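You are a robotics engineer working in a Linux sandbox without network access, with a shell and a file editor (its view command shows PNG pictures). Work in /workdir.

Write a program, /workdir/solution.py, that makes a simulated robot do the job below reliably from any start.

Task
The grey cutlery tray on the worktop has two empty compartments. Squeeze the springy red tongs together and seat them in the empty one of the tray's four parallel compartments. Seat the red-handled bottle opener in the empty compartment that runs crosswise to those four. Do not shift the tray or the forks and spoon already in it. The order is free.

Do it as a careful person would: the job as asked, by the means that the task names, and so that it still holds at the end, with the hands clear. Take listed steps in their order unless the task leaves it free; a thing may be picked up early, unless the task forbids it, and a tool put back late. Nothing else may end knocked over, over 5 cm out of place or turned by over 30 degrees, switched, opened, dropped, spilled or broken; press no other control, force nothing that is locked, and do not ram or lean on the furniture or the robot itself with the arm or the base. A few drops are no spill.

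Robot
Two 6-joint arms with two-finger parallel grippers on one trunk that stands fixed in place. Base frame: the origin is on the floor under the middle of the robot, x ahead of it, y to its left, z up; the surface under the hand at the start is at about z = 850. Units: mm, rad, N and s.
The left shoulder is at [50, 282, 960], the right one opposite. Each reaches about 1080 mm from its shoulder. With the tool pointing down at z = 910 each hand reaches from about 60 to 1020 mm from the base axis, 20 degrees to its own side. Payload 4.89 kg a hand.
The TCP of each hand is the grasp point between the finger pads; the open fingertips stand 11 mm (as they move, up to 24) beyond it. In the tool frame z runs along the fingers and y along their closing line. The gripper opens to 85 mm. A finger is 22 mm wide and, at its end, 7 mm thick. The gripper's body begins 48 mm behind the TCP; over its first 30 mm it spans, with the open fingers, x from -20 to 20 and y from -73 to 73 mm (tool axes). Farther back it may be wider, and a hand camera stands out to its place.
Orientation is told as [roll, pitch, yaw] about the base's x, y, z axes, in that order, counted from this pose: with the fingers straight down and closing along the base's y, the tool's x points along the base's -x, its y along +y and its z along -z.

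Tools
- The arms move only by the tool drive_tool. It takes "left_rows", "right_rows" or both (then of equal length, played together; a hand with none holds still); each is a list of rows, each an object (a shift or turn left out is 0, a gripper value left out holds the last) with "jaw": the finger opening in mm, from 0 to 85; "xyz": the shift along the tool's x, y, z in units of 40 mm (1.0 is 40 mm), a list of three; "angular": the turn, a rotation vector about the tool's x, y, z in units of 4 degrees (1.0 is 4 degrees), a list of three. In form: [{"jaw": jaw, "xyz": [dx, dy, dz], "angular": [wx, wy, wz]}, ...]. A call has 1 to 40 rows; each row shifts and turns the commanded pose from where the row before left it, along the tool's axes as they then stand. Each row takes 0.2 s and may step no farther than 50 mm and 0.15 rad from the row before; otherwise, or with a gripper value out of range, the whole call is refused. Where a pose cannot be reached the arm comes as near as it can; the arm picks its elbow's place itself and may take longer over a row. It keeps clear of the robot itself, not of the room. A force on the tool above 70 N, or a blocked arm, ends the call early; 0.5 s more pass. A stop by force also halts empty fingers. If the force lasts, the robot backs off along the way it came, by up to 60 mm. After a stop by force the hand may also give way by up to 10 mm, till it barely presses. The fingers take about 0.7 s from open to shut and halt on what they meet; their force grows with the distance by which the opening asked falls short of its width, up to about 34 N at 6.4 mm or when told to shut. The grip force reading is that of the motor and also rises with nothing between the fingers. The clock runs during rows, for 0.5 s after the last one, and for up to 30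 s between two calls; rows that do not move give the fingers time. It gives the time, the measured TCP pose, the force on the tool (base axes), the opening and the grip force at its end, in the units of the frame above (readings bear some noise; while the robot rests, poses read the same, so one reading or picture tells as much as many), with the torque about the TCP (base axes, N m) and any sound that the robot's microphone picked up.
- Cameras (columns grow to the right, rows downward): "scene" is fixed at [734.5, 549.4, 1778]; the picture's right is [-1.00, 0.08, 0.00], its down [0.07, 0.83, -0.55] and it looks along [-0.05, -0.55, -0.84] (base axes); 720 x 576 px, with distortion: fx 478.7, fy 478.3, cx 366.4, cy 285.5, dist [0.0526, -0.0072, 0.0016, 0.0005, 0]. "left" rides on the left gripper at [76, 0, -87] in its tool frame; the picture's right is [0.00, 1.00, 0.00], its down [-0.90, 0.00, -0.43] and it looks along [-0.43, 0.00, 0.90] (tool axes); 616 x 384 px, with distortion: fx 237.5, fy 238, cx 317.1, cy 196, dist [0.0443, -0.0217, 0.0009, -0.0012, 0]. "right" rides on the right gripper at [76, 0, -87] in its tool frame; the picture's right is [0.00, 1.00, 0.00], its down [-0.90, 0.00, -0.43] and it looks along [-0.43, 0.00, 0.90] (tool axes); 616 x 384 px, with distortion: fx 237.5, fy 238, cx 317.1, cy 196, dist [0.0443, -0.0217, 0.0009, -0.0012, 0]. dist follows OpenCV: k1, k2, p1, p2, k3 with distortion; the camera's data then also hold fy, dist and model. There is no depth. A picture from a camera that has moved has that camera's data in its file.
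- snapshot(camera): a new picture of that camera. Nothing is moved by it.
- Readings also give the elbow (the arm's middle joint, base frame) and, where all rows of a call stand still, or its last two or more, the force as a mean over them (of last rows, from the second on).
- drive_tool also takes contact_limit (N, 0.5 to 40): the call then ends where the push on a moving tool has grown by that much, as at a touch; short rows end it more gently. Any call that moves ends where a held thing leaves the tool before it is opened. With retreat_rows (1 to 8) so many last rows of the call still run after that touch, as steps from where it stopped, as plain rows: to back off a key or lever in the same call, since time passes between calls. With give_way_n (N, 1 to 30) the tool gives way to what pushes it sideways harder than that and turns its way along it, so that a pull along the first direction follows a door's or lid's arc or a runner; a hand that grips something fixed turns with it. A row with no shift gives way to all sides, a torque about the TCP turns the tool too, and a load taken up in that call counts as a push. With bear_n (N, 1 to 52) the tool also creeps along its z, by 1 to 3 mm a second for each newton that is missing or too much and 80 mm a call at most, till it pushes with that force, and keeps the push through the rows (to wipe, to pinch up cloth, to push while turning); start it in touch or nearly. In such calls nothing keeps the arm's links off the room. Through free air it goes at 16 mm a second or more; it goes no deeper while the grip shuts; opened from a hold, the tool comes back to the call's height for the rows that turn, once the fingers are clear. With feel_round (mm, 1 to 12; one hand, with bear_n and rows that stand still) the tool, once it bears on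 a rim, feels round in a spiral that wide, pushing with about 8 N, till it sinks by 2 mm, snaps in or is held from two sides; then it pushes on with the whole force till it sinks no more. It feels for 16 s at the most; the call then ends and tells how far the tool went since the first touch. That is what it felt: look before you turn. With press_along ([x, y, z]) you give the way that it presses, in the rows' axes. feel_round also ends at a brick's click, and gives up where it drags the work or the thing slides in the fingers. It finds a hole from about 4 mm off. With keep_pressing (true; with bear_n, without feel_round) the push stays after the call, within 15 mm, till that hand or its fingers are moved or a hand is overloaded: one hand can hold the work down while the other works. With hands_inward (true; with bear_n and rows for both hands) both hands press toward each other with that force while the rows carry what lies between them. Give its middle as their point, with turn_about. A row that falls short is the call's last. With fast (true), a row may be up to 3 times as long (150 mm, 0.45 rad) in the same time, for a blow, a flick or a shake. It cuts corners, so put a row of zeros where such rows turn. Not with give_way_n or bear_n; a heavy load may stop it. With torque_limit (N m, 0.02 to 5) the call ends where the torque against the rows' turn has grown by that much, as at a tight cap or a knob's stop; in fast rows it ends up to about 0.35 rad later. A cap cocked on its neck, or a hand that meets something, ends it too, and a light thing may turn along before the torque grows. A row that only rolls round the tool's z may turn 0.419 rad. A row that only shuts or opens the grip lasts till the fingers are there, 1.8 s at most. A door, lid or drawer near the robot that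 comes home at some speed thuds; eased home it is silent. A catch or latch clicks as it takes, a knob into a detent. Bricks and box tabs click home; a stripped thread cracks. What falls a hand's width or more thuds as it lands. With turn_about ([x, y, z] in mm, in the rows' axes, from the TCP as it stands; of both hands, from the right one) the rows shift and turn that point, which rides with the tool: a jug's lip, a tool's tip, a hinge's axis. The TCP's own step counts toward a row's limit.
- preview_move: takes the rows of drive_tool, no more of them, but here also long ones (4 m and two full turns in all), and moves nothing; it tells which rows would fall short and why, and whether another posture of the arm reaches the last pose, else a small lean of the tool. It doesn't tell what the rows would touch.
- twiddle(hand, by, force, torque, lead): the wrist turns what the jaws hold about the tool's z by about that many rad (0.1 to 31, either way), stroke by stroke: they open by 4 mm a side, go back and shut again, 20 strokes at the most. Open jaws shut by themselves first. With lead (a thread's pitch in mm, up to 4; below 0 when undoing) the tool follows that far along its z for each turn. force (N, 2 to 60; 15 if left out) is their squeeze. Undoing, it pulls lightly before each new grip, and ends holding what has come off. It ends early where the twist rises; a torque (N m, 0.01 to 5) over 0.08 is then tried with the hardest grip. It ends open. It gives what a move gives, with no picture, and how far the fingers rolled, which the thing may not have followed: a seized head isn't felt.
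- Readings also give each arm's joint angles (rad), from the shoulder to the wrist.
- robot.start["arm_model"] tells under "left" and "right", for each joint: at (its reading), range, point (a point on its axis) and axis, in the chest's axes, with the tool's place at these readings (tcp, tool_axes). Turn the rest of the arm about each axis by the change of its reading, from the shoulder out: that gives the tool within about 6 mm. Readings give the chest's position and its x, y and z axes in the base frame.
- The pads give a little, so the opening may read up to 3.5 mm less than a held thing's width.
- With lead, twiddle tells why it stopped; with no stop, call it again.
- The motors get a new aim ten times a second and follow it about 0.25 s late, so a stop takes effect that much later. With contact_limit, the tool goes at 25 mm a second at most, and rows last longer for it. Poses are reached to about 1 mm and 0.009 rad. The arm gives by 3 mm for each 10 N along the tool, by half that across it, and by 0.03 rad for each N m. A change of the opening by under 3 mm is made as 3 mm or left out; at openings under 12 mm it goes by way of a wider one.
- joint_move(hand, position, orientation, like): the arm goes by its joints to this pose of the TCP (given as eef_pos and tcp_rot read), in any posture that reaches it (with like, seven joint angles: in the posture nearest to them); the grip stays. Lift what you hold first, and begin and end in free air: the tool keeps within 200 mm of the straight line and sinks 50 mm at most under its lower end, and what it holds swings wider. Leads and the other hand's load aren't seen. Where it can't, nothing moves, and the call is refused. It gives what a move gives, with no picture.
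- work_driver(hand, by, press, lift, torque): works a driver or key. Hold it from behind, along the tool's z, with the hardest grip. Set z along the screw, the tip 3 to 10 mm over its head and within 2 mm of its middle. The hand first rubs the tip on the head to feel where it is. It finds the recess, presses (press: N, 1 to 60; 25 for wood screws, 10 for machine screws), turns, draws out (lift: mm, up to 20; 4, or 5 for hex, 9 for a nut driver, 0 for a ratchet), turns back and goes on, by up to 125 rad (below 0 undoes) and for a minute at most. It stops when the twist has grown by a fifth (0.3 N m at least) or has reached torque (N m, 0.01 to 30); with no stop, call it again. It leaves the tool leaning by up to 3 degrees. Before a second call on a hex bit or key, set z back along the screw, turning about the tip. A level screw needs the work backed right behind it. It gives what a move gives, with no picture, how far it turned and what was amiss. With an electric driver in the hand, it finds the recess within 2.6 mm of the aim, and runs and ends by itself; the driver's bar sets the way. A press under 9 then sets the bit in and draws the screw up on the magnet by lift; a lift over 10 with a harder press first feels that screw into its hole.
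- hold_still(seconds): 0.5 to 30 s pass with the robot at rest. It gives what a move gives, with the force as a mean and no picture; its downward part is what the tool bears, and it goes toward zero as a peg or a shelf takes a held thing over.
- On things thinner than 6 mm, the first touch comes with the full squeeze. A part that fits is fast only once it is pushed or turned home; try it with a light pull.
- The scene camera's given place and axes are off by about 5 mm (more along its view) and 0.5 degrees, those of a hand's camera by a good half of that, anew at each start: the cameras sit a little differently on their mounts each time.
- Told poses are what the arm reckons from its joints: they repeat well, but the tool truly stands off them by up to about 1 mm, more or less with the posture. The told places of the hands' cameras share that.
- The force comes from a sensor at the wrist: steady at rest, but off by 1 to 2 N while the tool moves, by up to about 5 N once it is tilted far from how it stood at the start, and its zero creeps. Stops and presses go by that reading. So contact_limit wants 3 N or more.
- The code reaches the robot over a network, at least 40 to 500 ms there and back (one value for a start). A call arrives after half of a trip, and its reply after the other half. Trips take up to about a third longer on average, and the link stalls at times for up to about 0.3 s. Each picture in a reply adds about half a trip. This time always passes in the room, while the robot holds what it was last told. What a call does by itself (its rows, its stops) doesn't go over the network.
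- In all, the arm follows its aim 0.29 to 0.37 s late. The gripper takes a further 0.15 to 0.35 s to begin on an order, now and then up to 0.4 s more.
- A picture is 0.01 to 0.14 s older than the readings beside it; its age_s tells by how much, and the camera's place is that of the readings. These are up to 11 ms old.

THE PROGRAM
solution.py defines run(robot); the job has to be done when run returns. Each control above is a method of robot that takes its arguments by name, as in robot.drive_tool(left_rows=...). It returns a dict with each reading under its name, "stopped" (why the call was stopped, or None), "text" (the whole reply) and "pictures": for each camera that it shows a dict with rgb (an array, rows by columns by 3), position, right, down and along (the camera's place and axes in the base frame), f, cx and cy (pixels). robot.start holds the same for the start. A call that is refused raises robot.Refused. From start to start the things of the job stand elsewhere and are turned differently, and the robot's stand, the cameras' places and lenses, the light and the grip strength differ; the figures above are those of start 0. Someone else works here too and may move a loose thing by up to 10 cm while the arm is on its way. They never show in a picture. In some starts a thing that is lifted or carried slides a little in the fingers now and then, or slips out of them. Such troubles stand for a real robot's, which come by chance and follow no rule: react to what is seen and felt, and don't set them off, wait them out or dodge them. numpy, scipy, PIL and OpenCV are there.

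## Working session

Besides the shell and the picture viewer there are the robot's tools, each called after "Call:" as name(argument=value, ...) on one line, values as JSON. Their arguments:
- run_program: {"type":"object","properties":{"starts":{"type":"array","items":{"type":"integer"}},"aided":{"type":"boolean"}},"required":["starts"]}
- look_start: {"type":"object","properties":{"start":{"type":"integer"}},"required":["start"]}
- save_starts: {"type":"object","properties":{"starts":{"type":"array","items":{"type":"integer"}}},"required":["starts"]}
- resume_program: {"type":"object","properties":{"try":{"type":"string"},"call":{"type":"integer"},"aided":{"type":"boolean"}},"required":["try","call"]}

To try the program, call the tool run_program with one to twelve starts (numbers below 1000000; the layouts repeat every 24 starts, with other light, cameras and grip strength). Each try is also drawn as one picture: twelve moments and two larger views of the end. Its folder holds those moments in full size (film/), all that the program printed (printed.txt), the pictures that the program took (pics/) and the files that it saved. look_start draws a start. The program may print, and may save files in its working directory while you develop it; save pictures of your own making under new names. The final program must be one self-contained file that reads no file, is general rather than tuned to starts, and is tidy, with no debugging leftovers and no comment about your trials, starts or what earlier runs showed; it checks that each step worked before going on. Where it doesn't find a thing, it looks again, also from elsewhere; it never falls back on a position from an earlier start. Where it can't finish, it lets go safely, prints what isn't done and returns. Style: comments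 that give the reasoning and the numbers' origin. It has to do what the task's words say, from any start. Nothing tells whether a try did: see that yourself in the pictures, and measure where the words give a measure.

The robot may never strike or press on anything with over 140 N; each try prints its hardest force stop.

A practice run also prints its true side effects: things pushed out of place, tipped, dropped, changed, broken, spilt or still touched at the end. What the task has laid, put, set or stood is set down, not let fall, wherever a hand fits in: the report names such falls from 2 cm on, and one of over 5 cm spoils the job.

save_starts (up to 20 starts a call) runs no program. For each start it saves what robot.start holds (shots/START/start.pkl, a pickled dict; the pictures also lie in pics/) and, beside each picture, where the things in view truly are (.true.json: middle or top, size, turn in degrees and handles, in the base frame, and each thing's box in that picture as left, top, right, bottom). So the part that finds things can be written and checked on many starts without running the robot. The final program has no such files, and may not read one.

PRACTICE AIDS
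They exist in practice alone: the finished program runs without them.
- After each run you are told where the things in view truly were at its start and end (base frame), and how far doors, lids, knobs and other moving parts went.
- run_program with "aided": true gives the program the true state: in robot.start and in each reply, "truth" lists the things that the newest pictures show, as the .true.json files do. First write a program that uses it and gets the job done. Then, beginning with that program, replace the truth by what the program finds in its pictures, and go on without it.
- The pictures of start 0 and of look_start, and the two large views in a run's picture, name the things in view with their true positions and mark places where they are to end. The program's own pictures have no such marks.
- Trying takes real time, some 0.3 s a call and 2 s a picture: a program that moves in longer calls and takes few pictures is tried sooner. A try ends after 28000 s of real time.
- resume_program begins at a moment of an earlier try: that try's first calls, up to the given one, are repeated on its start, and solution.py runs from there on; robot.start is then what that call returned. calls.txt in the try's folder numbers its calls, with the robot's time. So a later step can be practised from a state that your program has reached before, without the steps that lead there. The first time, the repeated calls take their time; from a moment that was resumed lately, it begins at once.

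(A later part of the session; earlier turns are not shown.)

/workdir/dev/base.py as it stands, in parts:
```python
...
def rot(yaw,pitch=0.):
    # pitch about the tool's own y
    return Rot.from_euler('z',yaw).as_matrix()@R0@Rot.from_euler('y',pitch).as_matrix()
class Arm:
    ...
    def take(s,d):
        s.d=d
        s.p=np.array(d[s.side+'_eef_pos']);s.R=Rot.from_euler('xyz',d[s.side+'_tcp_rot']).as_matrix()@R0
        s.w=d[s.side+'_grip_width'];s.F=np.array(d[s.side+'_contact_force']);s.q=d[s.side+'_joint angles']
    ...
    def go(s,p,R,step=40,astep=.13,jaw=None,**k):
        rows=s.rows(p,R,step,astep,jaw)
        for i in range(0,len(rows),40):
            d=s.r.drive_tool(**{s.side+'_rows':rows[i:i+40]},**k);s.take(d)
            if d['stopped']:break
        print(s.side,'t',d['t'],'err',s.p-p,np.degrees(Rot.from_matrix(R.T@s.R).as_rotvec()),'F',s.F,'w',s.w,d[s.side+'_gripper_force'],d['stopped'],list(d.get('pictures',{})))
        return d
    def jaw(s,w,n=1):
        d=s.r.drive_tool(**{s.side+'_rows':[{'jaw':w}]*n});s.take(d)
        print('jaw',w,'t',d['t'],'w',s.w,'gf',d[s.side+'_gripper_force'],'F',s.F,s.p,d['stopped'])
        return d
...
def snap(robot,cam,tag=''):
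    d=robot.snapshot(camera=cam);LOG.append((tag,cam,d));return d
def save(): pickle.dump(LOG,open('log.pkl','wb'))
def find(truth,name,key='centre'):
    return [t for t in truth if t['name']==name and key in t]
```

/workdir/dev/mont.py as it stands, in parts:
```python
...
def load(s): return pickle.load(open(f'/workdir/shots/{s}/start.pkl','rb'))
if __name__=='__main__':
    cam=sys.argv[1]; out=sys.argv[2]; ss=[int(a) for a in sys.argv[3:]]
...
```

```bash
cd /workdir/runs/003_start0; ls . pics film; cut -c1-400 printed.txt | head -40; cat calls.txt | cut -c1-200 | head -20
```

```text
.:
calls.txt
film
film.png
log.pkl
pics
printed.txt
solution.py

film:
00_0s.png
01_5s.png
02_5s.png
03_13s.png
04_18s.png
05_24s.png
06_24s.png
07_32s.png
08_37s.png
09_46s.png
10_46s.png
11_46s.png

pics:
000_left.json
000_left.png
000_right.json
000_right.png
000_scene.json
000_scene.png
003_right.json
003_right.png
006_right.json
006_right.png
008_right.json
008_right.png
010_right.json
010_right.png
013_right.json
013_right.png
015_right.json
015_right.png
017_right.json
017_right.png
020_right.json
020_right.png
022_right.json
022_right.png
025_right.json
025_right.png
027_right.json
027_right.png
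029_right.json
029_right.png
032_right.json
032_right.png
034_left.json
034_left.png
037_left.json
037_left.png
039_left.json
039_left.png
041_left.json
041_left.png
044_left.json
044_left.png
<class 'list'>
[{'name': 'tongs', 'centre': [622.0, -396.0, 865.0], 'size': [269.0, 45.0, 30.0], 'yaw': 111.0, 'tilt': 0, 'foot_top_z': [850.0, 880.0], 'handles': [[647.0, -420.0, 865.0]]}, {'name': 'cutlery tray', 'top': [825.0, 62.0, 854.0], 'size': [58.0, 266.0], 'yaw': 79.0}, {'name': 'bottle opener', 'centre': [625.0, 356.0, 862.0], 'size': [140.0, 41.0, 23.0], 'yaw': -98.0, 'tilt': 0, 'foot_top_z': [850.0,
left t 1.5 err [-0.6 -0.2 -0.3] [0.17 0.   0.  ] F [-0.5 -0.4  0.1] w 85.2 0.1 None []
t: 1.5
left_eef_pos: [559.4, 399.8, 1129.7]
left_tcp_rot: [-0.003, 0.0, 0.0]
left_contact_force: [-0.5, -0.4, 0.1]
left_moment: [0.06, -0.1, 0.01]
left_grip_width: 85.2
left_gripper_force: 0.1
left_joint angles: [-0.232, -0.023, 0.0, 1.627, 1.604, 1.567, -0.232]
left_elbow: [52.1, 411.1, 1384.9]
right_eef_pos: [526.0, -194.5, 1137.6]
right_tcp_rot: [0.0, 0.002, -0.001]
right_contact_force: [0.3, 0.3, -0.1]
right_moment: [-0.03, 0.05, 0.02]
right_grip_width: 85.2
right_gripper_force: 0.1
right_joint angles: [0.188, 0.019, 0.0, 1.564, 1.583, 1.571, 0.19]
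right_elbow: [67.0, -411.8, 1385.0]
left joints allow a turn about the tool's z of: [2.793, -3.142]
chest position: [-0.0, 0.1, 960.1]
chest axes: [[1.0, 0.0001, 0.0001], [-0.0001, 1.0, 0.0], [-0.0001, 0.0, 1.0]]
dict_keys(['stopped', 'text', 't', 'left_eef_pos', 'left_tcp_rot', 'left_contact_force', 'left_moment', 'left_grip_width', 'left_gripper_force', 'left_joint angles', 'left_elbow', 'right_eef_pos', 'right_tcp_rot', 'right_contact_force', 'right_moment', 'right_grip_width', 'right_gripper_force', 'right_joint angles', 'right_elbow', "left joints allow a turn about the tool's z of", 'chest position',
right t 4.1 err [-5.  -3.  -0.7] [-0.   -0.23 -0.11] F [-0.2 -0.3  0.9] w 85.2 0.1 None []
right t 5.2 err [-5.5 -3.8 27.5] [  0.02 -16.96  -0.11] F [0.3 0.  0.1] w 85.2 0.0 None []
right t 6.2 err [-6.8 -4.2 25.9] [-13.58 -13.13  85.8 ] F [0.1 0.2 0.7] w 85.2 0.1 None []
right t 9.5 err [ 0.4 -0.3 -1.2] [ 0.12  0.17 -0.3 ] F [0.1 0.4 0.5] w 85.2 0.1 None []
right t 13.0 err [ 0.2 -0.1  0.1] [0.11 0.   0.12] F [ 0.1 -0.2  0.7] w 85.2 0.1 None []
right t 16.5 err [ 0.3 -0.1  0.1] [-0.11  0.   -0.16] F [-0.1  0.3 -0.1] w 85.2 0.0 None []
right t 17.9 err [-0.1  0.   0.3] [-0.04  0.11  0.12] F [0. 0. 0.] w 85.2 0.0 None []
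taken
dict_keys(['stopped', 'text', 'taken', 'truth', 'pictures'])
right t 21.0 err [-0.2 -0.3 -0.8] [-0.12  0.29  0.19] F [0.4 0.5 0.6] w 85.2 0.1 None []
right t 22.5 err [ 0.6 -0.5  0.3] [ 0.17 -0.17  0.02] F [0.2 0.5 0.4] w 85.2 0.1 None []
right t 24.0 err [0.  0.3 0. ] [ 0.    0.23 -0.09] F [-0.3 -0.1  0.4] w 85.2 0.1 None []
right t 27.4 err [-0.7  0.4  0.6] [ 0.11 -0.   -0.16] F [ 0.7 -0.1 -0.4] w 85.2 0.1 None []
right t 28.7 err [0.28 0.89 0.4 ] [ 0.11 -0.17 -0.05] F [0.1 0.3 0.6] w 85.2 0.0 None []
right t 32.2 err [ 0.6 -0.6 -1.3] [-0.11 -0.17 -0.06] F [-0.3 -0.2 -0.3] w 85.2 0.0 None []
left t 35.9 err [ 0.5  0.5 -0.1] [ 0.17  0.34 -0.08] F [-0.8 -0.2  0.1] w 85.2 0.1 None []
1 1.5 s drive_tool
2 4.1 s drive_tool
3 4.2 s snapshot
4 5.2 s drive_tool
5 5.2 s snapshot
6 6.2 s drive_tool
7 6.3 s snapshot
8 9.5 s drive_tool
9 9.6 s snapshot
10 13.0 s drive_tool
11 13.1 s snapshot
12 16.5 s drive_tool
13 16.5 s snapshot
14 17.9 s drive_tool
15 18.0 s snapshot
16 21.0 s drive_tool
17 21.1 s snapshot
18 22.5 s drive_tool
19 22.6 s snapshot
20 24.0 s drive_tool
```

```bash
cd /workdir; cat > dev/tile.py <<'E'
import sys,cv2,numpy as np,os
def tile(ims,n):
    h=max(i.shape[0] for i in ims);w=max(i.shape[1] for i in ims)
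    ims=[cv2.copyMakeBorder(i,0,h-i.shape[0],0,w-i.shape[1],cv2.BORDER_CONSTANT) for i in ims]
    while len(ims)%n: ims.append(ims[0]*0)
    return np.vstack([np.hstack(ims[i:i+n]) for i in range(0,len(ims),n)])
if __name__=='__main__':
    out=sys.argv[1];n=int(sys.argv[2]);sc=float(sys.argv[3])
    ims=[]
    for f in sys.argv[4:]:
        im=cv2.imread(f);im=cv2.resize(im,None,fx=sc,fy=sc,interpolation=cv2.INTER_CUBIC if sc>1 else cv2.INTER_AREA)
        cv2.putText(im,os.path.basename(f)[:-4],(5,18),0,0.6,(0,0,255),2);ims.append(im)
    cv2.imwrite(out,tile(ims,n))
E
cd runs/003_start0/pics; python3 /workdir/dev/tile.py /workdir/dev/m0.png 3 1 003_right.png 008_right.png 010_right.png 013_right.png 015_right.png 017_right.png 020_right.png 022_right.png 025_right.png 027_right.png 029_right.png 032_right.png;  python3 /workdir/dev/tile.py /workdir/dev/m1.png 2 1 037_left.png 039_left.png 041_left.png 044_left.png
```

```text
(no output)
```

View /workdir/dev/m0.png

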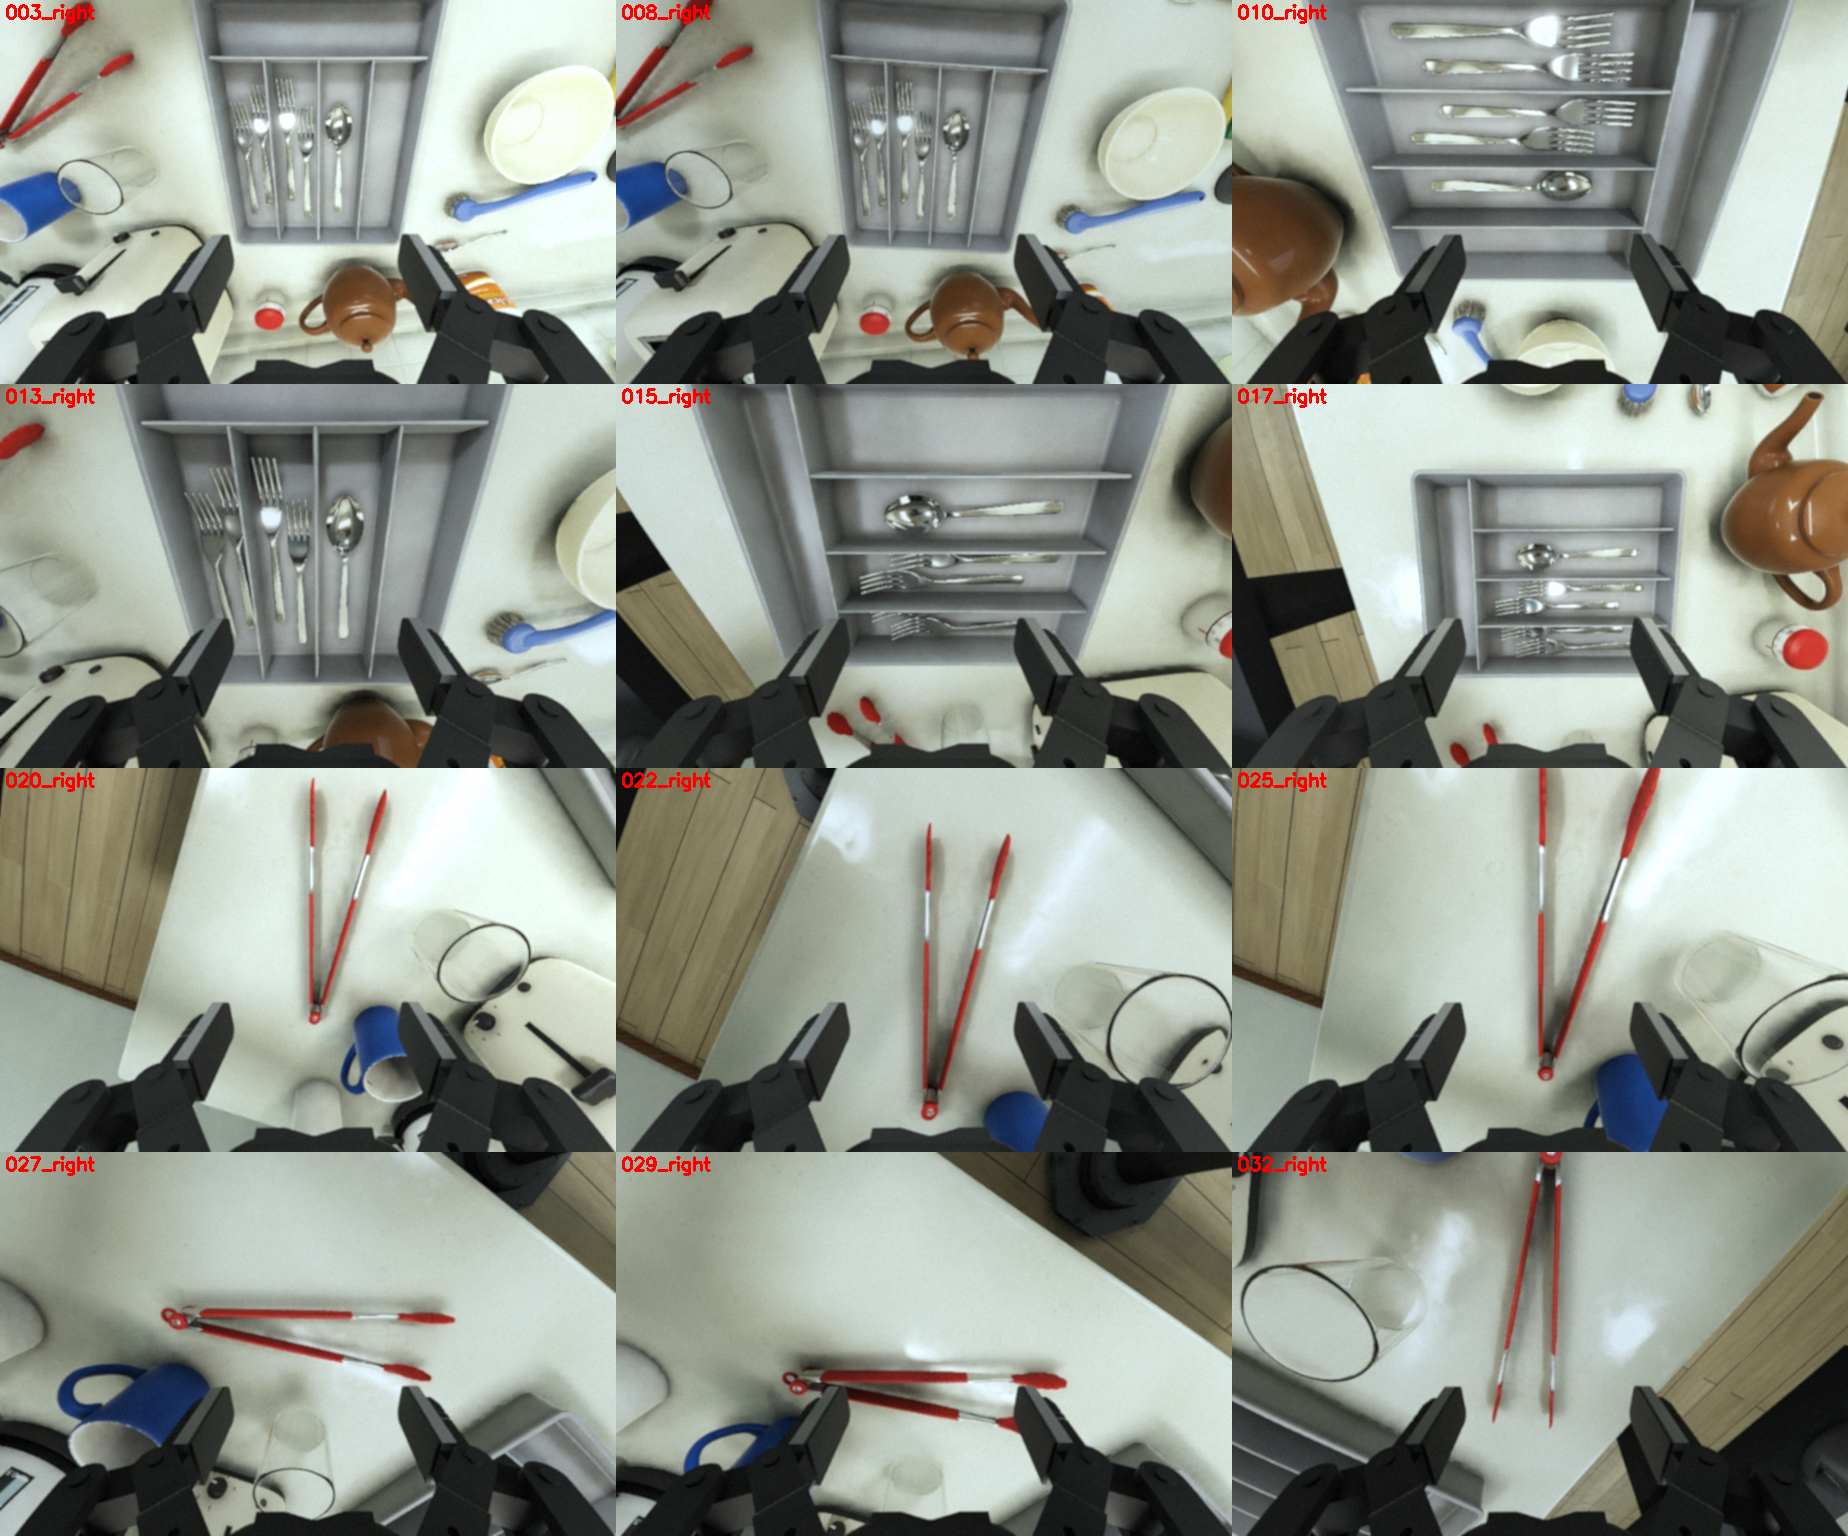

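View /workdir/dev/m1.png

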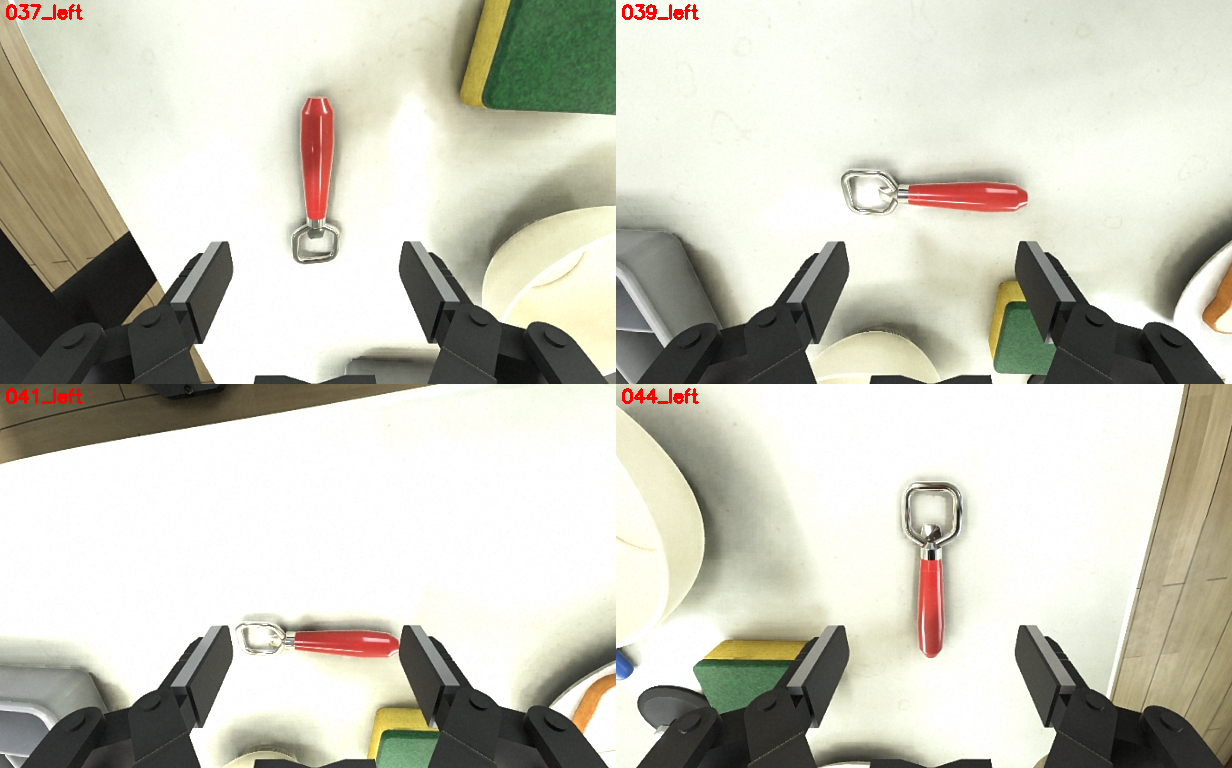

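```bash
cd /workdir; cat > dev/cam.py <<'E'
import numpy as np,cv2,pickle,json
from scipy.spatial.transform import Rotation as Rot
np.set_printoptions(precision=2,suppress=True,linewidth=200)
class Cam:
    def __init__(s,p,corr=None):
        s.rgb=p['rgb'];s.o=np.array(p['position'],float);s.A=np.array([p['right'],p['down'],p['along']],float)
        s.f=p['f'];s.fy=p.get('fy',s.f);s.cx=p['cx'];s.cy=p['cy'];s.k=np.array(p['dist'],float)
        if corr is not None:
            s.o=s.o+s.A.T@corr[:3];s.A=Rot.from_rotvec(corr[3:]).as_matrix()@s.A
    def proj(s,P):
        q=(np.asarray(P,float)-s.o)@s.A.T;x=q[...,0]/q[...,2];y=q[...,1]/q[...,2]
        r=x*x+y*y;k1,k2,p1,p2,k3=s.k;g=1+k1*r+k2*r*r
        return np.stack([s.cx+s.f*(x*g+2*p1*x*y+p2*(r+2*x*x)),s.cy+s.fy*(y*g+p1*(r+2*y*y)+2*p2*x*y)],-1)
    def rect(s,c,yaw,z,w,h,res):
        u=(np.arange(int(w/res))+.5)*res-w/2;v=h/2-(np.arange(int(h/res))+.5)*res
        U,V=np.meshgrid(u,v);cs,sn=np.cos(yaw),np.sin(yaw)
        P=np.stack([c[0]+U*cs-V*sn,c[1]+U*sn+V*cs,U*0+z],-1);m=s.proj(P).astype(np.float32)
        return cv2.remap(s.rgb,m[...,0],m[...,1],cv2.INTER_CUBIC)
def loadpic(path):
    p=json.load(open(path[:-4]+'.json'));p['rgb']=cv2.imread(path)[:,:,::-1].copy();return p
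E
cat > dev/t1.py <<'E'
from cam import *
from tile import tile
D='/workdir/runs/003_start0/pics/'
ims=[]
for n in ['010','013','015','017']:
    c=Cam(loadpic(D+n+'_right.png'));im=c.rect([773,-32],np.radians(79),900,320,390,.5)[:,:,::-1].copy()
    for x in(-145,145):cv2.line(im,(320+2*x,0),(320+2*x,10),(0,0,255));
    for x in(-145,145):
        for y in (-180,180): cv2.drawMarker(im,(320+2*x,390-2*y),(0,0,255),0,20)
    ims.append(im)
cv2.imwrite('m0.png',tile(ims,2))
ims=[]
for n in ['020','022','027','032']:
    c=Cam(loadpic(D+n+'_right.png'));im=c.rect([622,-396],np.radians(111),868,300,120,.25)[:,:,::-1].copy()
    for x in range(-140,141,10):cv2.line(im,(600+4*x,0),(600+4*x,10 if x%50 else 25),(0,0,255));
    ims.append(im[:350])
cv2.imwrite('m1.png',tile(ims,1))
E
cd dev; python3 t1.py
```

```text
(no output)
```

View /workdir/dev/m0.png

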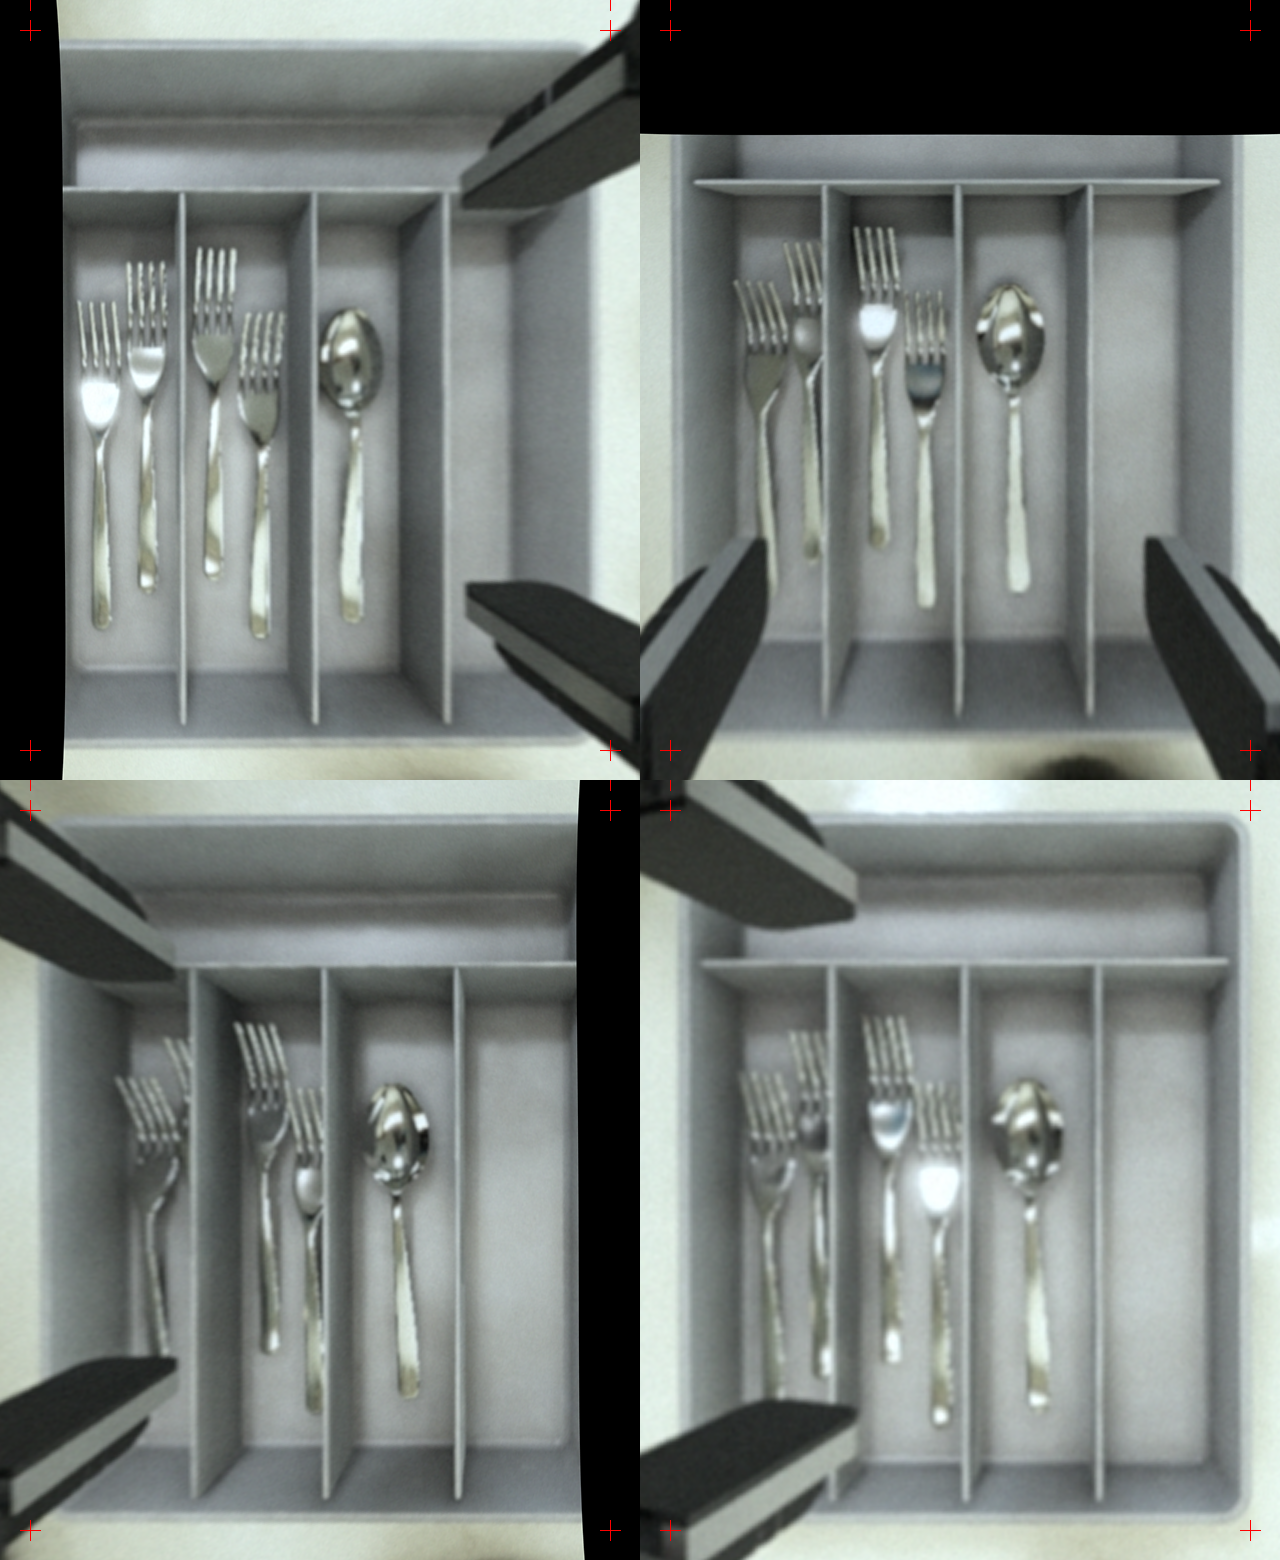

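View /workdir/dev/m1.png

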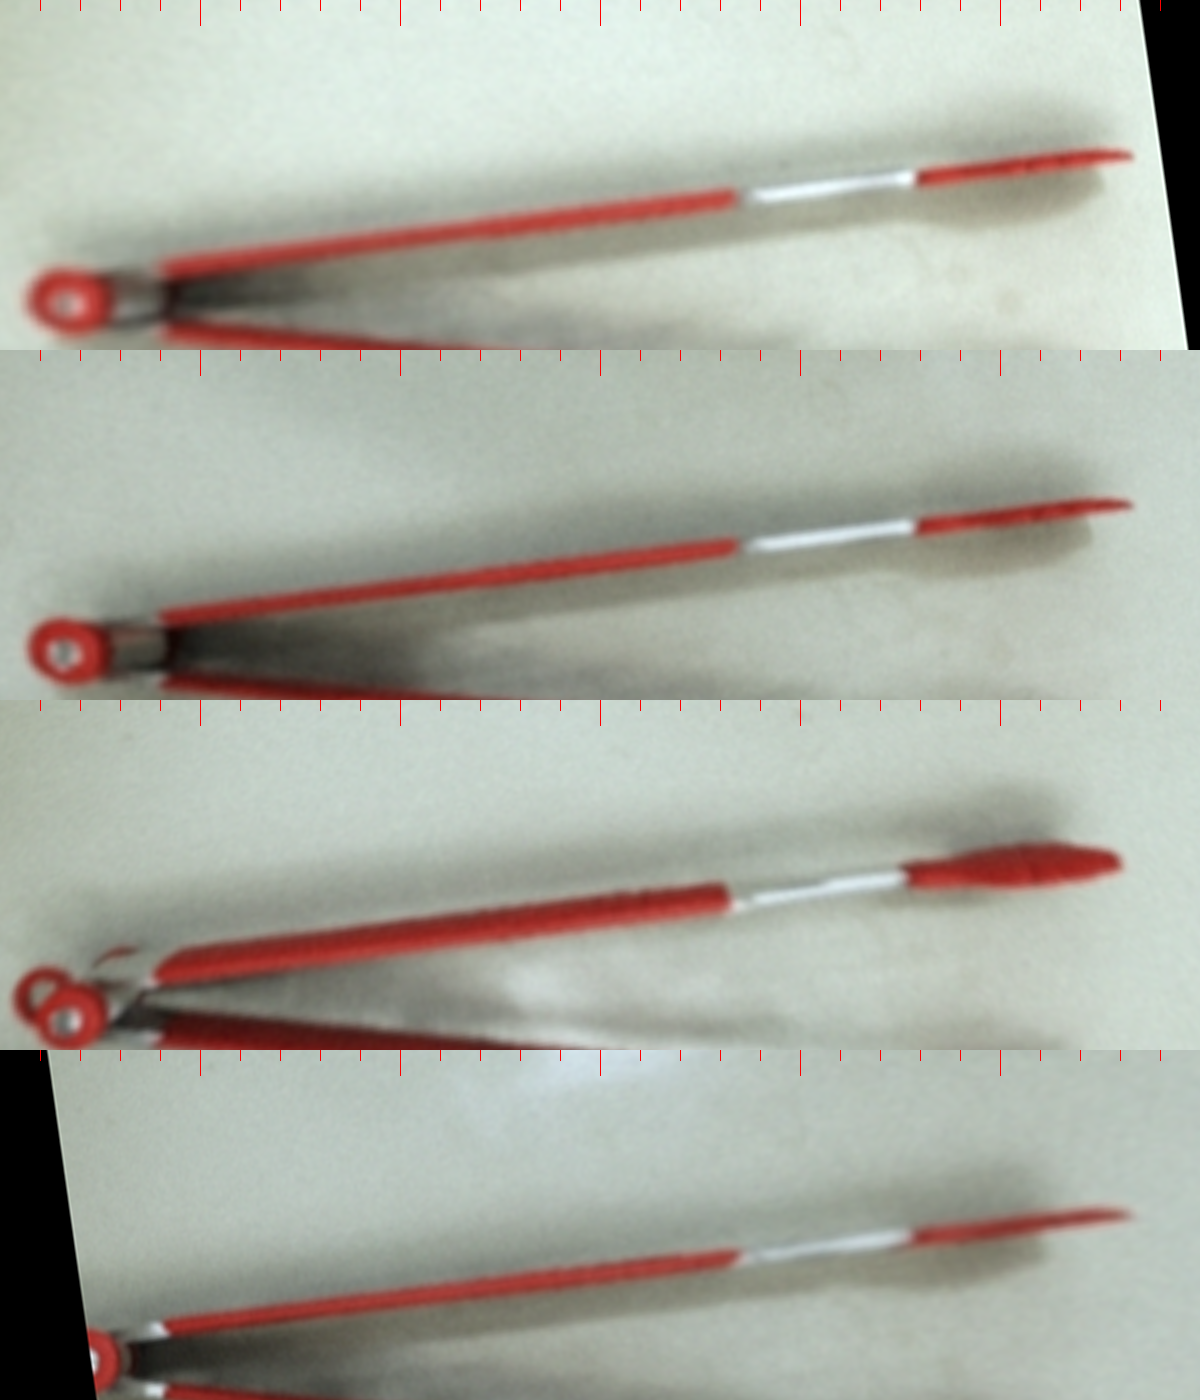

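```bash
cd /workdir/dev; cat > t2.py <<'E'
from cam import *
from scipy.optimize import least_squares
from scipy.ndimage import map_coordinates,gaussian_filter1d
D='/workdir/runs/003_start0/pics/'
pics=[loadpic(D+n+'_right.png') for n in ['003','008','010','013','015','017']]
names='x y yaw pitch zd yc zc hx hy zr'.split()
x0=np.r_[773,-32,np.radians(79),68,894,105,894,145,180,898,np.zeros(6)]
def lines(x):
    pitch,zd,yc,zc,hx,hy,zr=x[3:10]
    L=[([k*pitch,-160,zd],[k*pitch,95,zd],'r') for k in(-1,0,1)]+[([-125,yc,zc],[125,yc,zc],'r')]
    L+=[([hx,-160,zr],[hx,160,zr],'s'),([-hx,160,zr],[-hx,-160,zr],'s'),([125,hy,zr],[-125,hy,zr],'s'),([-125,-hy,zr],[125,-hy,zr],'s')]
    return L
def world(x,P):
    c,s=np.cos(x[2]),np.sin(x[2]);P=np.asarray(P,float)
    return np.stack([x[0]+c*P[...,0]-s*P[...,1],x[1]+s*P[...,0]+c*P[...,1],P[...,2]],-1)
T=np.linspace(0,1,30)[:,None]
def pts(x,l): return world(x,np.array(l[0])*(1-T)+np.array(l[1])*T)
x=x0.copy()
for it in range(5):
    obs=[]
    for pi,p in enumerate(pics):
        c=Cam(p,x[10:]);g=p['rgb'].astype(float).mean(2)
        for li,l in enumerate(lines(x)):
            uv=c.proj(pts(x,l));t=np.gradient(uv,axis=0);t/=np.linalg.norm(t,axis=1)[:,None];n=np.c_[-t[:,1],t[:,0]]
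            W=6 if it<2 else 3
            s=np.arange(-W-4,W+4.01,.25);prof=0
            for a in(-2,-1,0,1,2):
                q=uv[:,None]+s[None,:,None]*n[:,None]+a*t[:,None];prof=prof+map_coordinates(g,[q[...,1],q[...,0]],order=1)/5
            r=-gaussian_filter1d(prof,4,order=2,axis=1)*16 if l[2]=='r' else np.abs(gaussian_filter1d(prof,3,order=1,axis=1))*4
            r=r[:,16:-16];k=r.argmax(1);ok=(k>0)&(k<r.shape[1]-1)&(prof.min(1)>55)&(r.max(1)>4)&(uv[:,0]>8)&(uv[:,0]<608)&(uv[:,1]>8)&(uv[:,1]<376)
            obs.append((pi,li,uv+s[16:-16][k][:,None]*n,n,ok))
    def res(x,ret=False):
        cs=[Cam(p,x[10:]) for p in pics];L=lines(x);R=[((cs[pi].proj(pts(x,L[li]))-q)*n).sum(1)[ok] for pi,li,q,n,ok in obs]
        if ret:return R
        return np.r_[np.concatenate(R),x[10:13]/2.,x[13:]/.004,(x[9]-898.5)*5]
    x=least_squares(res,x,loss='soft_l1',f_scale=.5,x_scale='jac').x
    print(dict(zip(names,np.round(x[:10],3).tolist())),x[10:13],np.degrees(x[13:]))
R=res(x,True)
for pi in range(len(pics)): print(pi,[f'{np.median(r):5.2f}({len(r)})' if len(r) else '-' for r in R[pi*8:pi*8+8]])
np.save('corr3.npy',x)
E
python3 t2.py
```

```text
{'x': 772.293, 'y': -31.959, 'yaw': 1.391, 'pitch': 67.772, 'zd': 895.558, 'yc': 102.68, 'zc': 896.534, 'hx': 137.542, 'hy': 173.971, 'zr': 901.311} [ 0.55 -1.18 -0.11] [ 0.52 -0.18  0.57]
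{'x': 773.679, 'y': -32.07, 'yaw': 1.382, 'pitch': 68.163, 'zd': 896.162, 'yc': 105.129, 'zc': 896.531, 'hx': 138.575, 'hy': 173.494, 'zr': 900.684} [ 0.72  0.38 -2.23] [ 0.26 -0.11  0.06]
{'x': 773.716, 'y': -32.051, 'yaw': 1.382, 'pitch': 68.155, 'zd': 896.12, 'yc': 105.157, 'zc': 896.571, 'hx': 138.668, 'hy': 173.707, 'zr': 900.34} [ 0.79  0.4  -2.24] [ 0.26 -0.09  0.06]
{'x': 773.73, 'y': -32.041, 'yaw': 1.383, 'pitch': 68.114, 'zd': 896.112, 'yc': 105.099, 'zc': 896.582, 'hx': 138.641, 'hy': 173.722, 'zr': 900.175} [ 0.76  0.38 -2.08] [ 0.26 -0.11  0.09]
{'x': 773.729, 'y': -32.042, 'yaw': 1.383, 'pitch': 68.106, 'zd': 896.121, 'yc': 105.088, 'zc': 896.586, 'hx': 138.6, 'hy': 173.65, 'zr': 900.252} [ 0.75  0.37 -2.07] [ 0.26 -0.11  0.09]
0 [' 0.00(30)', '-0.25(30)', '-0.01(30)', '-0.00(30)', '-0.01(28)', ' 0.25(29)', '-', '-0.26(30)']
1 [' 0.25(30)', '-0.00(30)', ' 0.24(30)', '-0.00(29)', ' 0.25(27)', '-0.00(28)', '-', '-0.01(30)']
2 [' 0.00(29)', ' 0.25(29)', '-0.00(30)', ' 0.00(23)', ' 0.02(19)', '-', '-0.00(29)', ' 0.00(29)']
3 [' 0.25(30)', '-0.25(28)', '-0.00(29)', '-0.00(28)', '-0.24(20)', '-0.23(20)', '-', ' 0.01(28)']
4 [' 0.00(30)', ' 0.00(30)', '-0.00(29)', ' 0.00(23)', '-', ' 0.40(4)', ' 0.00(29)', '-0.00(30)']
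5 ['-0.24(27)', '-0.12(30)', '-0.00(30)', ' 0.00(30)', '-0.01(30)', ' 0.25(24)', ' 0.23(24)', ' 0.23(26)']
```

```bash
cd /workdir/dev; cat > t3.py <<'E'
from cam import *
from tile import tile
D='/workdir/runs/003_start0/pics/'
x=np.load('corr3.npy')
ims=[]
for n in ['022','025','027','029','032']:
    c=Cam(loadpic(D+n+'_right.png'),x[10:]);row=[]
    for cx,cy,z in [(-122,-15,865),(-122,-15,877),(110,16,865),(110,-46,865)]:
        y=np.radians(111);cc=np.array([622,-396])+np.array([[np.cos(y),-np.sin(y)],[np.sin(y),np.cos(y)]])@[cx,cy]
        im=c.rect(cc,y,z,70,36,.2)[:,:,::-1].copy()
        for k in range(-150,151,5):
            u=int(175+5*(k-cx));cv2.line(im,(u,0),(u,6 if k%10 else 14),(255,0,0))
            if k%20==0:cv2.putText(im,str(k),(u-14,28),0,.4,(255,0,0))
            v=int(90-5*(k-cy));cv2.line(im,(0,v),(6 if k%10 else 14,v),(255,0,0))
            if k%10==0:cv2.putText(im,str(k),(16,v+4),0,.4,(255,0,0))
        ims.append(im)
cv2.imwrite('m1.png',tile(ims,4))
E
python3 t3.py
```

```text
(no output)
```

View /workdir/dev/m1.png

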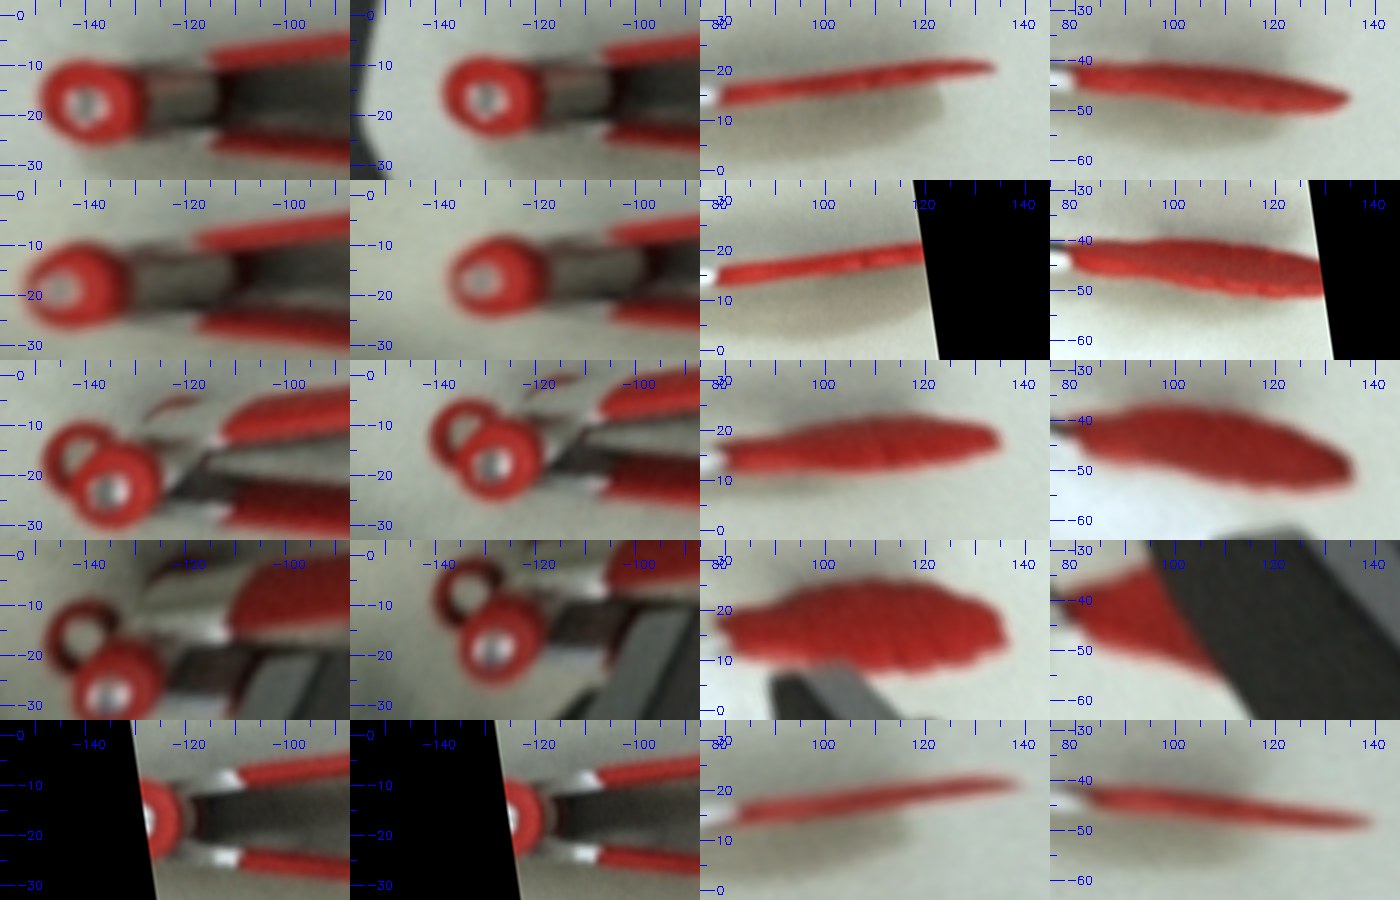

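```bash
cd /workdir; cat dev/base.py > solution.py; cat >> solution.py <<'E'
def u(a): return np.array([np.cos(a),np.sin(a),0])
def show(d):
    for t in d['truth']:
        if t['name'] in('tongs',) or (t['name']=='cutlery tray' and 'centre' in t): print('   ',t['name'],t['centre'],t['size'],t['yaw'],t['tilt'],t['foot_top_z'])
def still(A,n=3):
    d=A.r.drive_tool(**{A.side+'_rows':[{}]*n});A.take(d);print('  still',A.p,A.F,d[A.side+'_moment'],A.w);return d
def run(robot):
    R=Arm(robot,'right');L=Arm(robot,'left')
    tr=robot.start['truth']
    tg=find(tr,'tongs')[0]
    L.go([560,400,1130],rot(0))
    c=np.array([710,-20,0.])
    for yaw,h,pit in [(0,1100,.3),(np.pi/2,1100,.3),(np.pi*.95,1050,.3),(0,1030,0)]:
        R.go(c+[0,0,h],rot(yaw,pit));d=snap(robot,'right','tray')
    y=np.radians(tg['yaw']);H=np.array(tg['centre'])-126.5*u(y)-16.5*u(y+np.pi/2);H[2]=0
    g=H+110*u(y);Rg=rot(y+np.pi)
    R.go(g+[0,0,1000],rot(y+np.pi,.3));snap(robot,'right','tongs')
    R.go(g+[0,0,930],Rg,jaw=70);snap(robot,'right','tongs')
    R.go(g+[0,0,880],Rg,contact_limit=5);snap(robot,'right','tongs');still(R)
    for w in [50,40,30,24,20,16,0]:
        R.jaw(w,3)
    show(snap(robot,'right','held'));still(R)
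    R.go(g+[0,0,960],Rg,step=20);still(R);show(snap(robot,'right','held'))
    G=np.array([677,-122,0.]);P=G+[135.85-8-110,0,0]
    R.go(P+[0,0,960],rot(0),step=25,astep=.1);still(R);show(snap(robot,'right','held'))
    R.go(P+[0,0,930],rot(0),step=10);R.go(P+[0,0,930],rot(0));still(R);show(snap(robot,'right','held'))
    L.go([700,90,1000],rot(-np.pi/2,0));show(snap(robot,'left','held'));snap(robot,'scene','held')
    R.go(P+[0,0,888],rot(0),step=4,contact_limit=3);still(R);show(snap(robot,'right','held'));snap(robot,'left','held')
    save()
E
```

```text
(no output)
```

Call:
run_program(starts=[15], aided=true)

```text
start 15: the program ran to its end; ended at 59 s after 42 calls; force stops 0; side effects: none; picture: runs/004_start15/film.png
truly, at the start (base frame, mm): tongs middle [594.0, -315.0, 865.0], turned -99.0 degrees; cutlery tray top [677.0, -122.0, 854.0], turned -90.0 degrees; bottle opener middle [560.0, 363.0, 862.0], turned 170.0 degrees; cutlery tray top [848.0, -20.0, 854.0], turned -90.0 degrees; cereal bowl middle [760.0, 270.0, 884.0], turned -90.0 degrees; fork middle [665.0, 96.0, 865.0], turned 0.0 degrees; tumbler middle [715.0, -340.0, 896.0], turned -90.0 degrees; fork middle [687.0, 68.0, 865.0], turned 0.0 degrees; sponge middle [730.0, 430.0, 866.0]; fork middle [659.0, 0.0, 865.0], turned 0.0 degrees; fork middle [695.0, 28.0, 865.0], turned 0.0 degrees; mug middle [725.0, -510.0, 897.0], turned -110.0 degrees; spoon middle [665.0, -53.0, 863.0], turned 2.0 degrees
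truly, at the end (base frame, mm): tongs middle [507.0, -334.0, 865.0], turned -89.0 degrees; cutlery tray top [677.0, -122.0, 854.0], turned -90.0 degrees; bottle opener middle [560.0, 363.0, 862.0], turned 170.0 degrees; cutlery tray top [848.0, -20.0, 854.0], turned -90.0 degrees; spoon middle [665.0, -53.0, 863.0], turned 2.0 degrees; cutlery tray middle [710.0, -20.0, 875.0], turned -90.0 degrees; fork middle [659.0, 0.0, 865.0], turned 0.0 degrees; fork middle [665.0, 96.0, 865.0], turned 0.0 degrees; fork middle [687.0, 68.0, 865.0], turned 0.0 degrees; fork middle [695.0, 28.0, 865.0], turned 0.0 degrees; tumbler middle [715.0, -340.0, 896.0], turned -90.0 degrees; cereal bowl middle [760.0, 270.0, 884.0], turned -90.0 degrees; toaster cancel button middle [825.0, -340.0, 888.0], slid to -0.0 (shut 0.0, open 2.0); dish brush middle [885.0, 290.0, 870.0], turned -87.0 degrees; toaster browning dial middle [822.0, -400.0, 888.0], turned to 100.0 degrees (shut 0.0, open 250.0); teaspoon middle [975.0, 220.0, 857.0], turned -86.0 degrees
truly, parts that move: toaster cancel button slides from 0 (shut) to 2 (open) mm: -0 at the start, -0 to -0 on the way, -0 at the end; top right drawer slides from 0 (shut) to 400 (open) mm: 0 at the start, 0 to 0 on the way, 0 at the end; toaster browning dial turns from 0 (shut) to 250 (open) degrees: 100 at the start, 100 to 100 on the way, 100 at the end; toaster lever slides from 0 (shut) to 76 (open) mm: -0 at the start, -0 to -0 on the way, -0 at the end
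0.1 ] [-0.11 -0.    0.33] F [-0.3  0.3  0.3] w 69.9 0.0 None []
  still [ 580.2 -297.   879.9] [-0.1  0.3  0.5] [-0.03, -0.01, 0.0] 69.9
jaw 50 t 22.4 w 50.4 gf 0.1 F [0.1 0.2 0.2] [ 580.2 -297.   880. ] None
jaw 40 t 24.1 w 40.3 gf 0.0 F [0.  0.4 0.2] [ 580.2 -297.   880. ] None
jaw 30 t 26.0 w 30.4 gf 0.1 F [0.1 0.2 0.2] [ 580.2 -297.   880. ] None
jaw 24 t 27.9 w 24.4 gf 0.0 F [-0.1  0.   0.1] [ 580.2 -297.   880. ] None
jaw 20 t 29.7 w 20.4 gf 0.1 F [-0.1  0.1  0.1] [ 580.2 -297.   880. ] None
jaw 16 t 31.6 w 16.4 gf 0.1 F [-0.1  0.2  0.2] [ 580.2 -297.   880. ] None
jaw 0 t 33.7 w 0.0 gf 23.1 F [0.1 0.  0.3] [ 580.2 -297.   880. ] None
    tongs [507.0, -334.0, 865.0] [269.0, 45.0, 30.0] -89.0 0 [850.0, 880.0]
    cutlery tray [710.0, -20.0, 875.0] [290.0, 360.0, 50.0] -90.0 0 [850.0, 900.0]
  still [ 580.2 -297.   880. ] [0.  0.2 0.1] [-0.02, 0.01, 0.0] 0.0
right t 37.4 err [-0.28 -0.18 -0.3 ] [ 0.   -0.11  0.33] F [ 0.1  0.5 -0.2] w 0.0 23.4 None []
  still [ 580.2 -296.3  959.6] [ 0.1  0.3 -0.3] [-0.03, 0.03, -0.01] 0.0
    tongs [507.0, -334.0, 865.0] [269.0, 45.0, 30.0] -89.0 0 [850.0, 880.0]
    cutlery tray [710.0, -20.0, 875.0] [290.0, 360.0, 50.0] -90.0 0 [850.0, 900.0]
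right t 43.0 err [ 0.05  0.8  -0.7 ] [ 0.74  0.11 -0.12] F [-0.3 -0.1  0. ] w 0.0 23.3 None []
  still [ 694.9 -121.2  959.2] [-0.2 -0.1 -0.2] [0.02, -0.03, 0.01] 0.0
    tongs [507.0, -334.0, 865.0] [269.0, 45.0, 30.0] -89.0 0 [850.0, 880.0]
    cutlery tray [710.0, -20.0, 875.0] [290.0, 360.0, 50.0] -90.0 0 [850.0, 900.0]
right t 46.4 err [0.15 0.1  0.  ] [-0.4   0.   -0.11] F [ 0.   0.3 -0.1] w 0.0 22.7 None []
right t 47.4 err [0.15 0.1  0.2 ] [ 0.11 -0.   -0.11] F [-0.2  0.4  0.2] w 0.0 22.7 None []
  still [ 695.  -121.9  930.2] [0.  0.3 0.4] [-0.04, -0.01, 0.0] 0.0
    tongs [507.0, -334.0, 865.0] [269.0, 45.0, 30.0] -89.0 0 [850.0, 880.0]
    cutlery tray [710.0, -20.0, 875.0] [290.0, 360.0, 50.0] -90.0 0 [850.0, 900.0]
left t 52.7 err [ 0.  -0.7 -0.3] [0.11 0.29 0.01] F [-0.6  0.7  0.1] w 85.3 0.1 None []
    tongs [507.0, -334.0, 865.0] [269.0, 45.0, 30.0] -89.0 0 [850.0, 880.0]
    cutlery tray [710.0, -20.0, 875.0] [290.0, 360.0, 50.0] -90.0 0 [850.0, 900.0]
right t 56.5 err [0.15 0.   0.3 ] [0.11 0.   0.4 ] F [0.3 0.1 0.4] w 0.0 23.1 None []
  still [ 694.9 -122.1  888.4] [0.1 0.1 0.4] [0.0, 0.01, 0.01] 0.0
    tongs [507.0, -334.0, 865.0] [269.0, 45.0, 30.0] -89.0 0 [850.0, 880.0]
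    cutlery tray [710.0, -20.0, 875.0] [290.0, 360.0, 50.0] -90.0 0 [850.0, 900.0]
```

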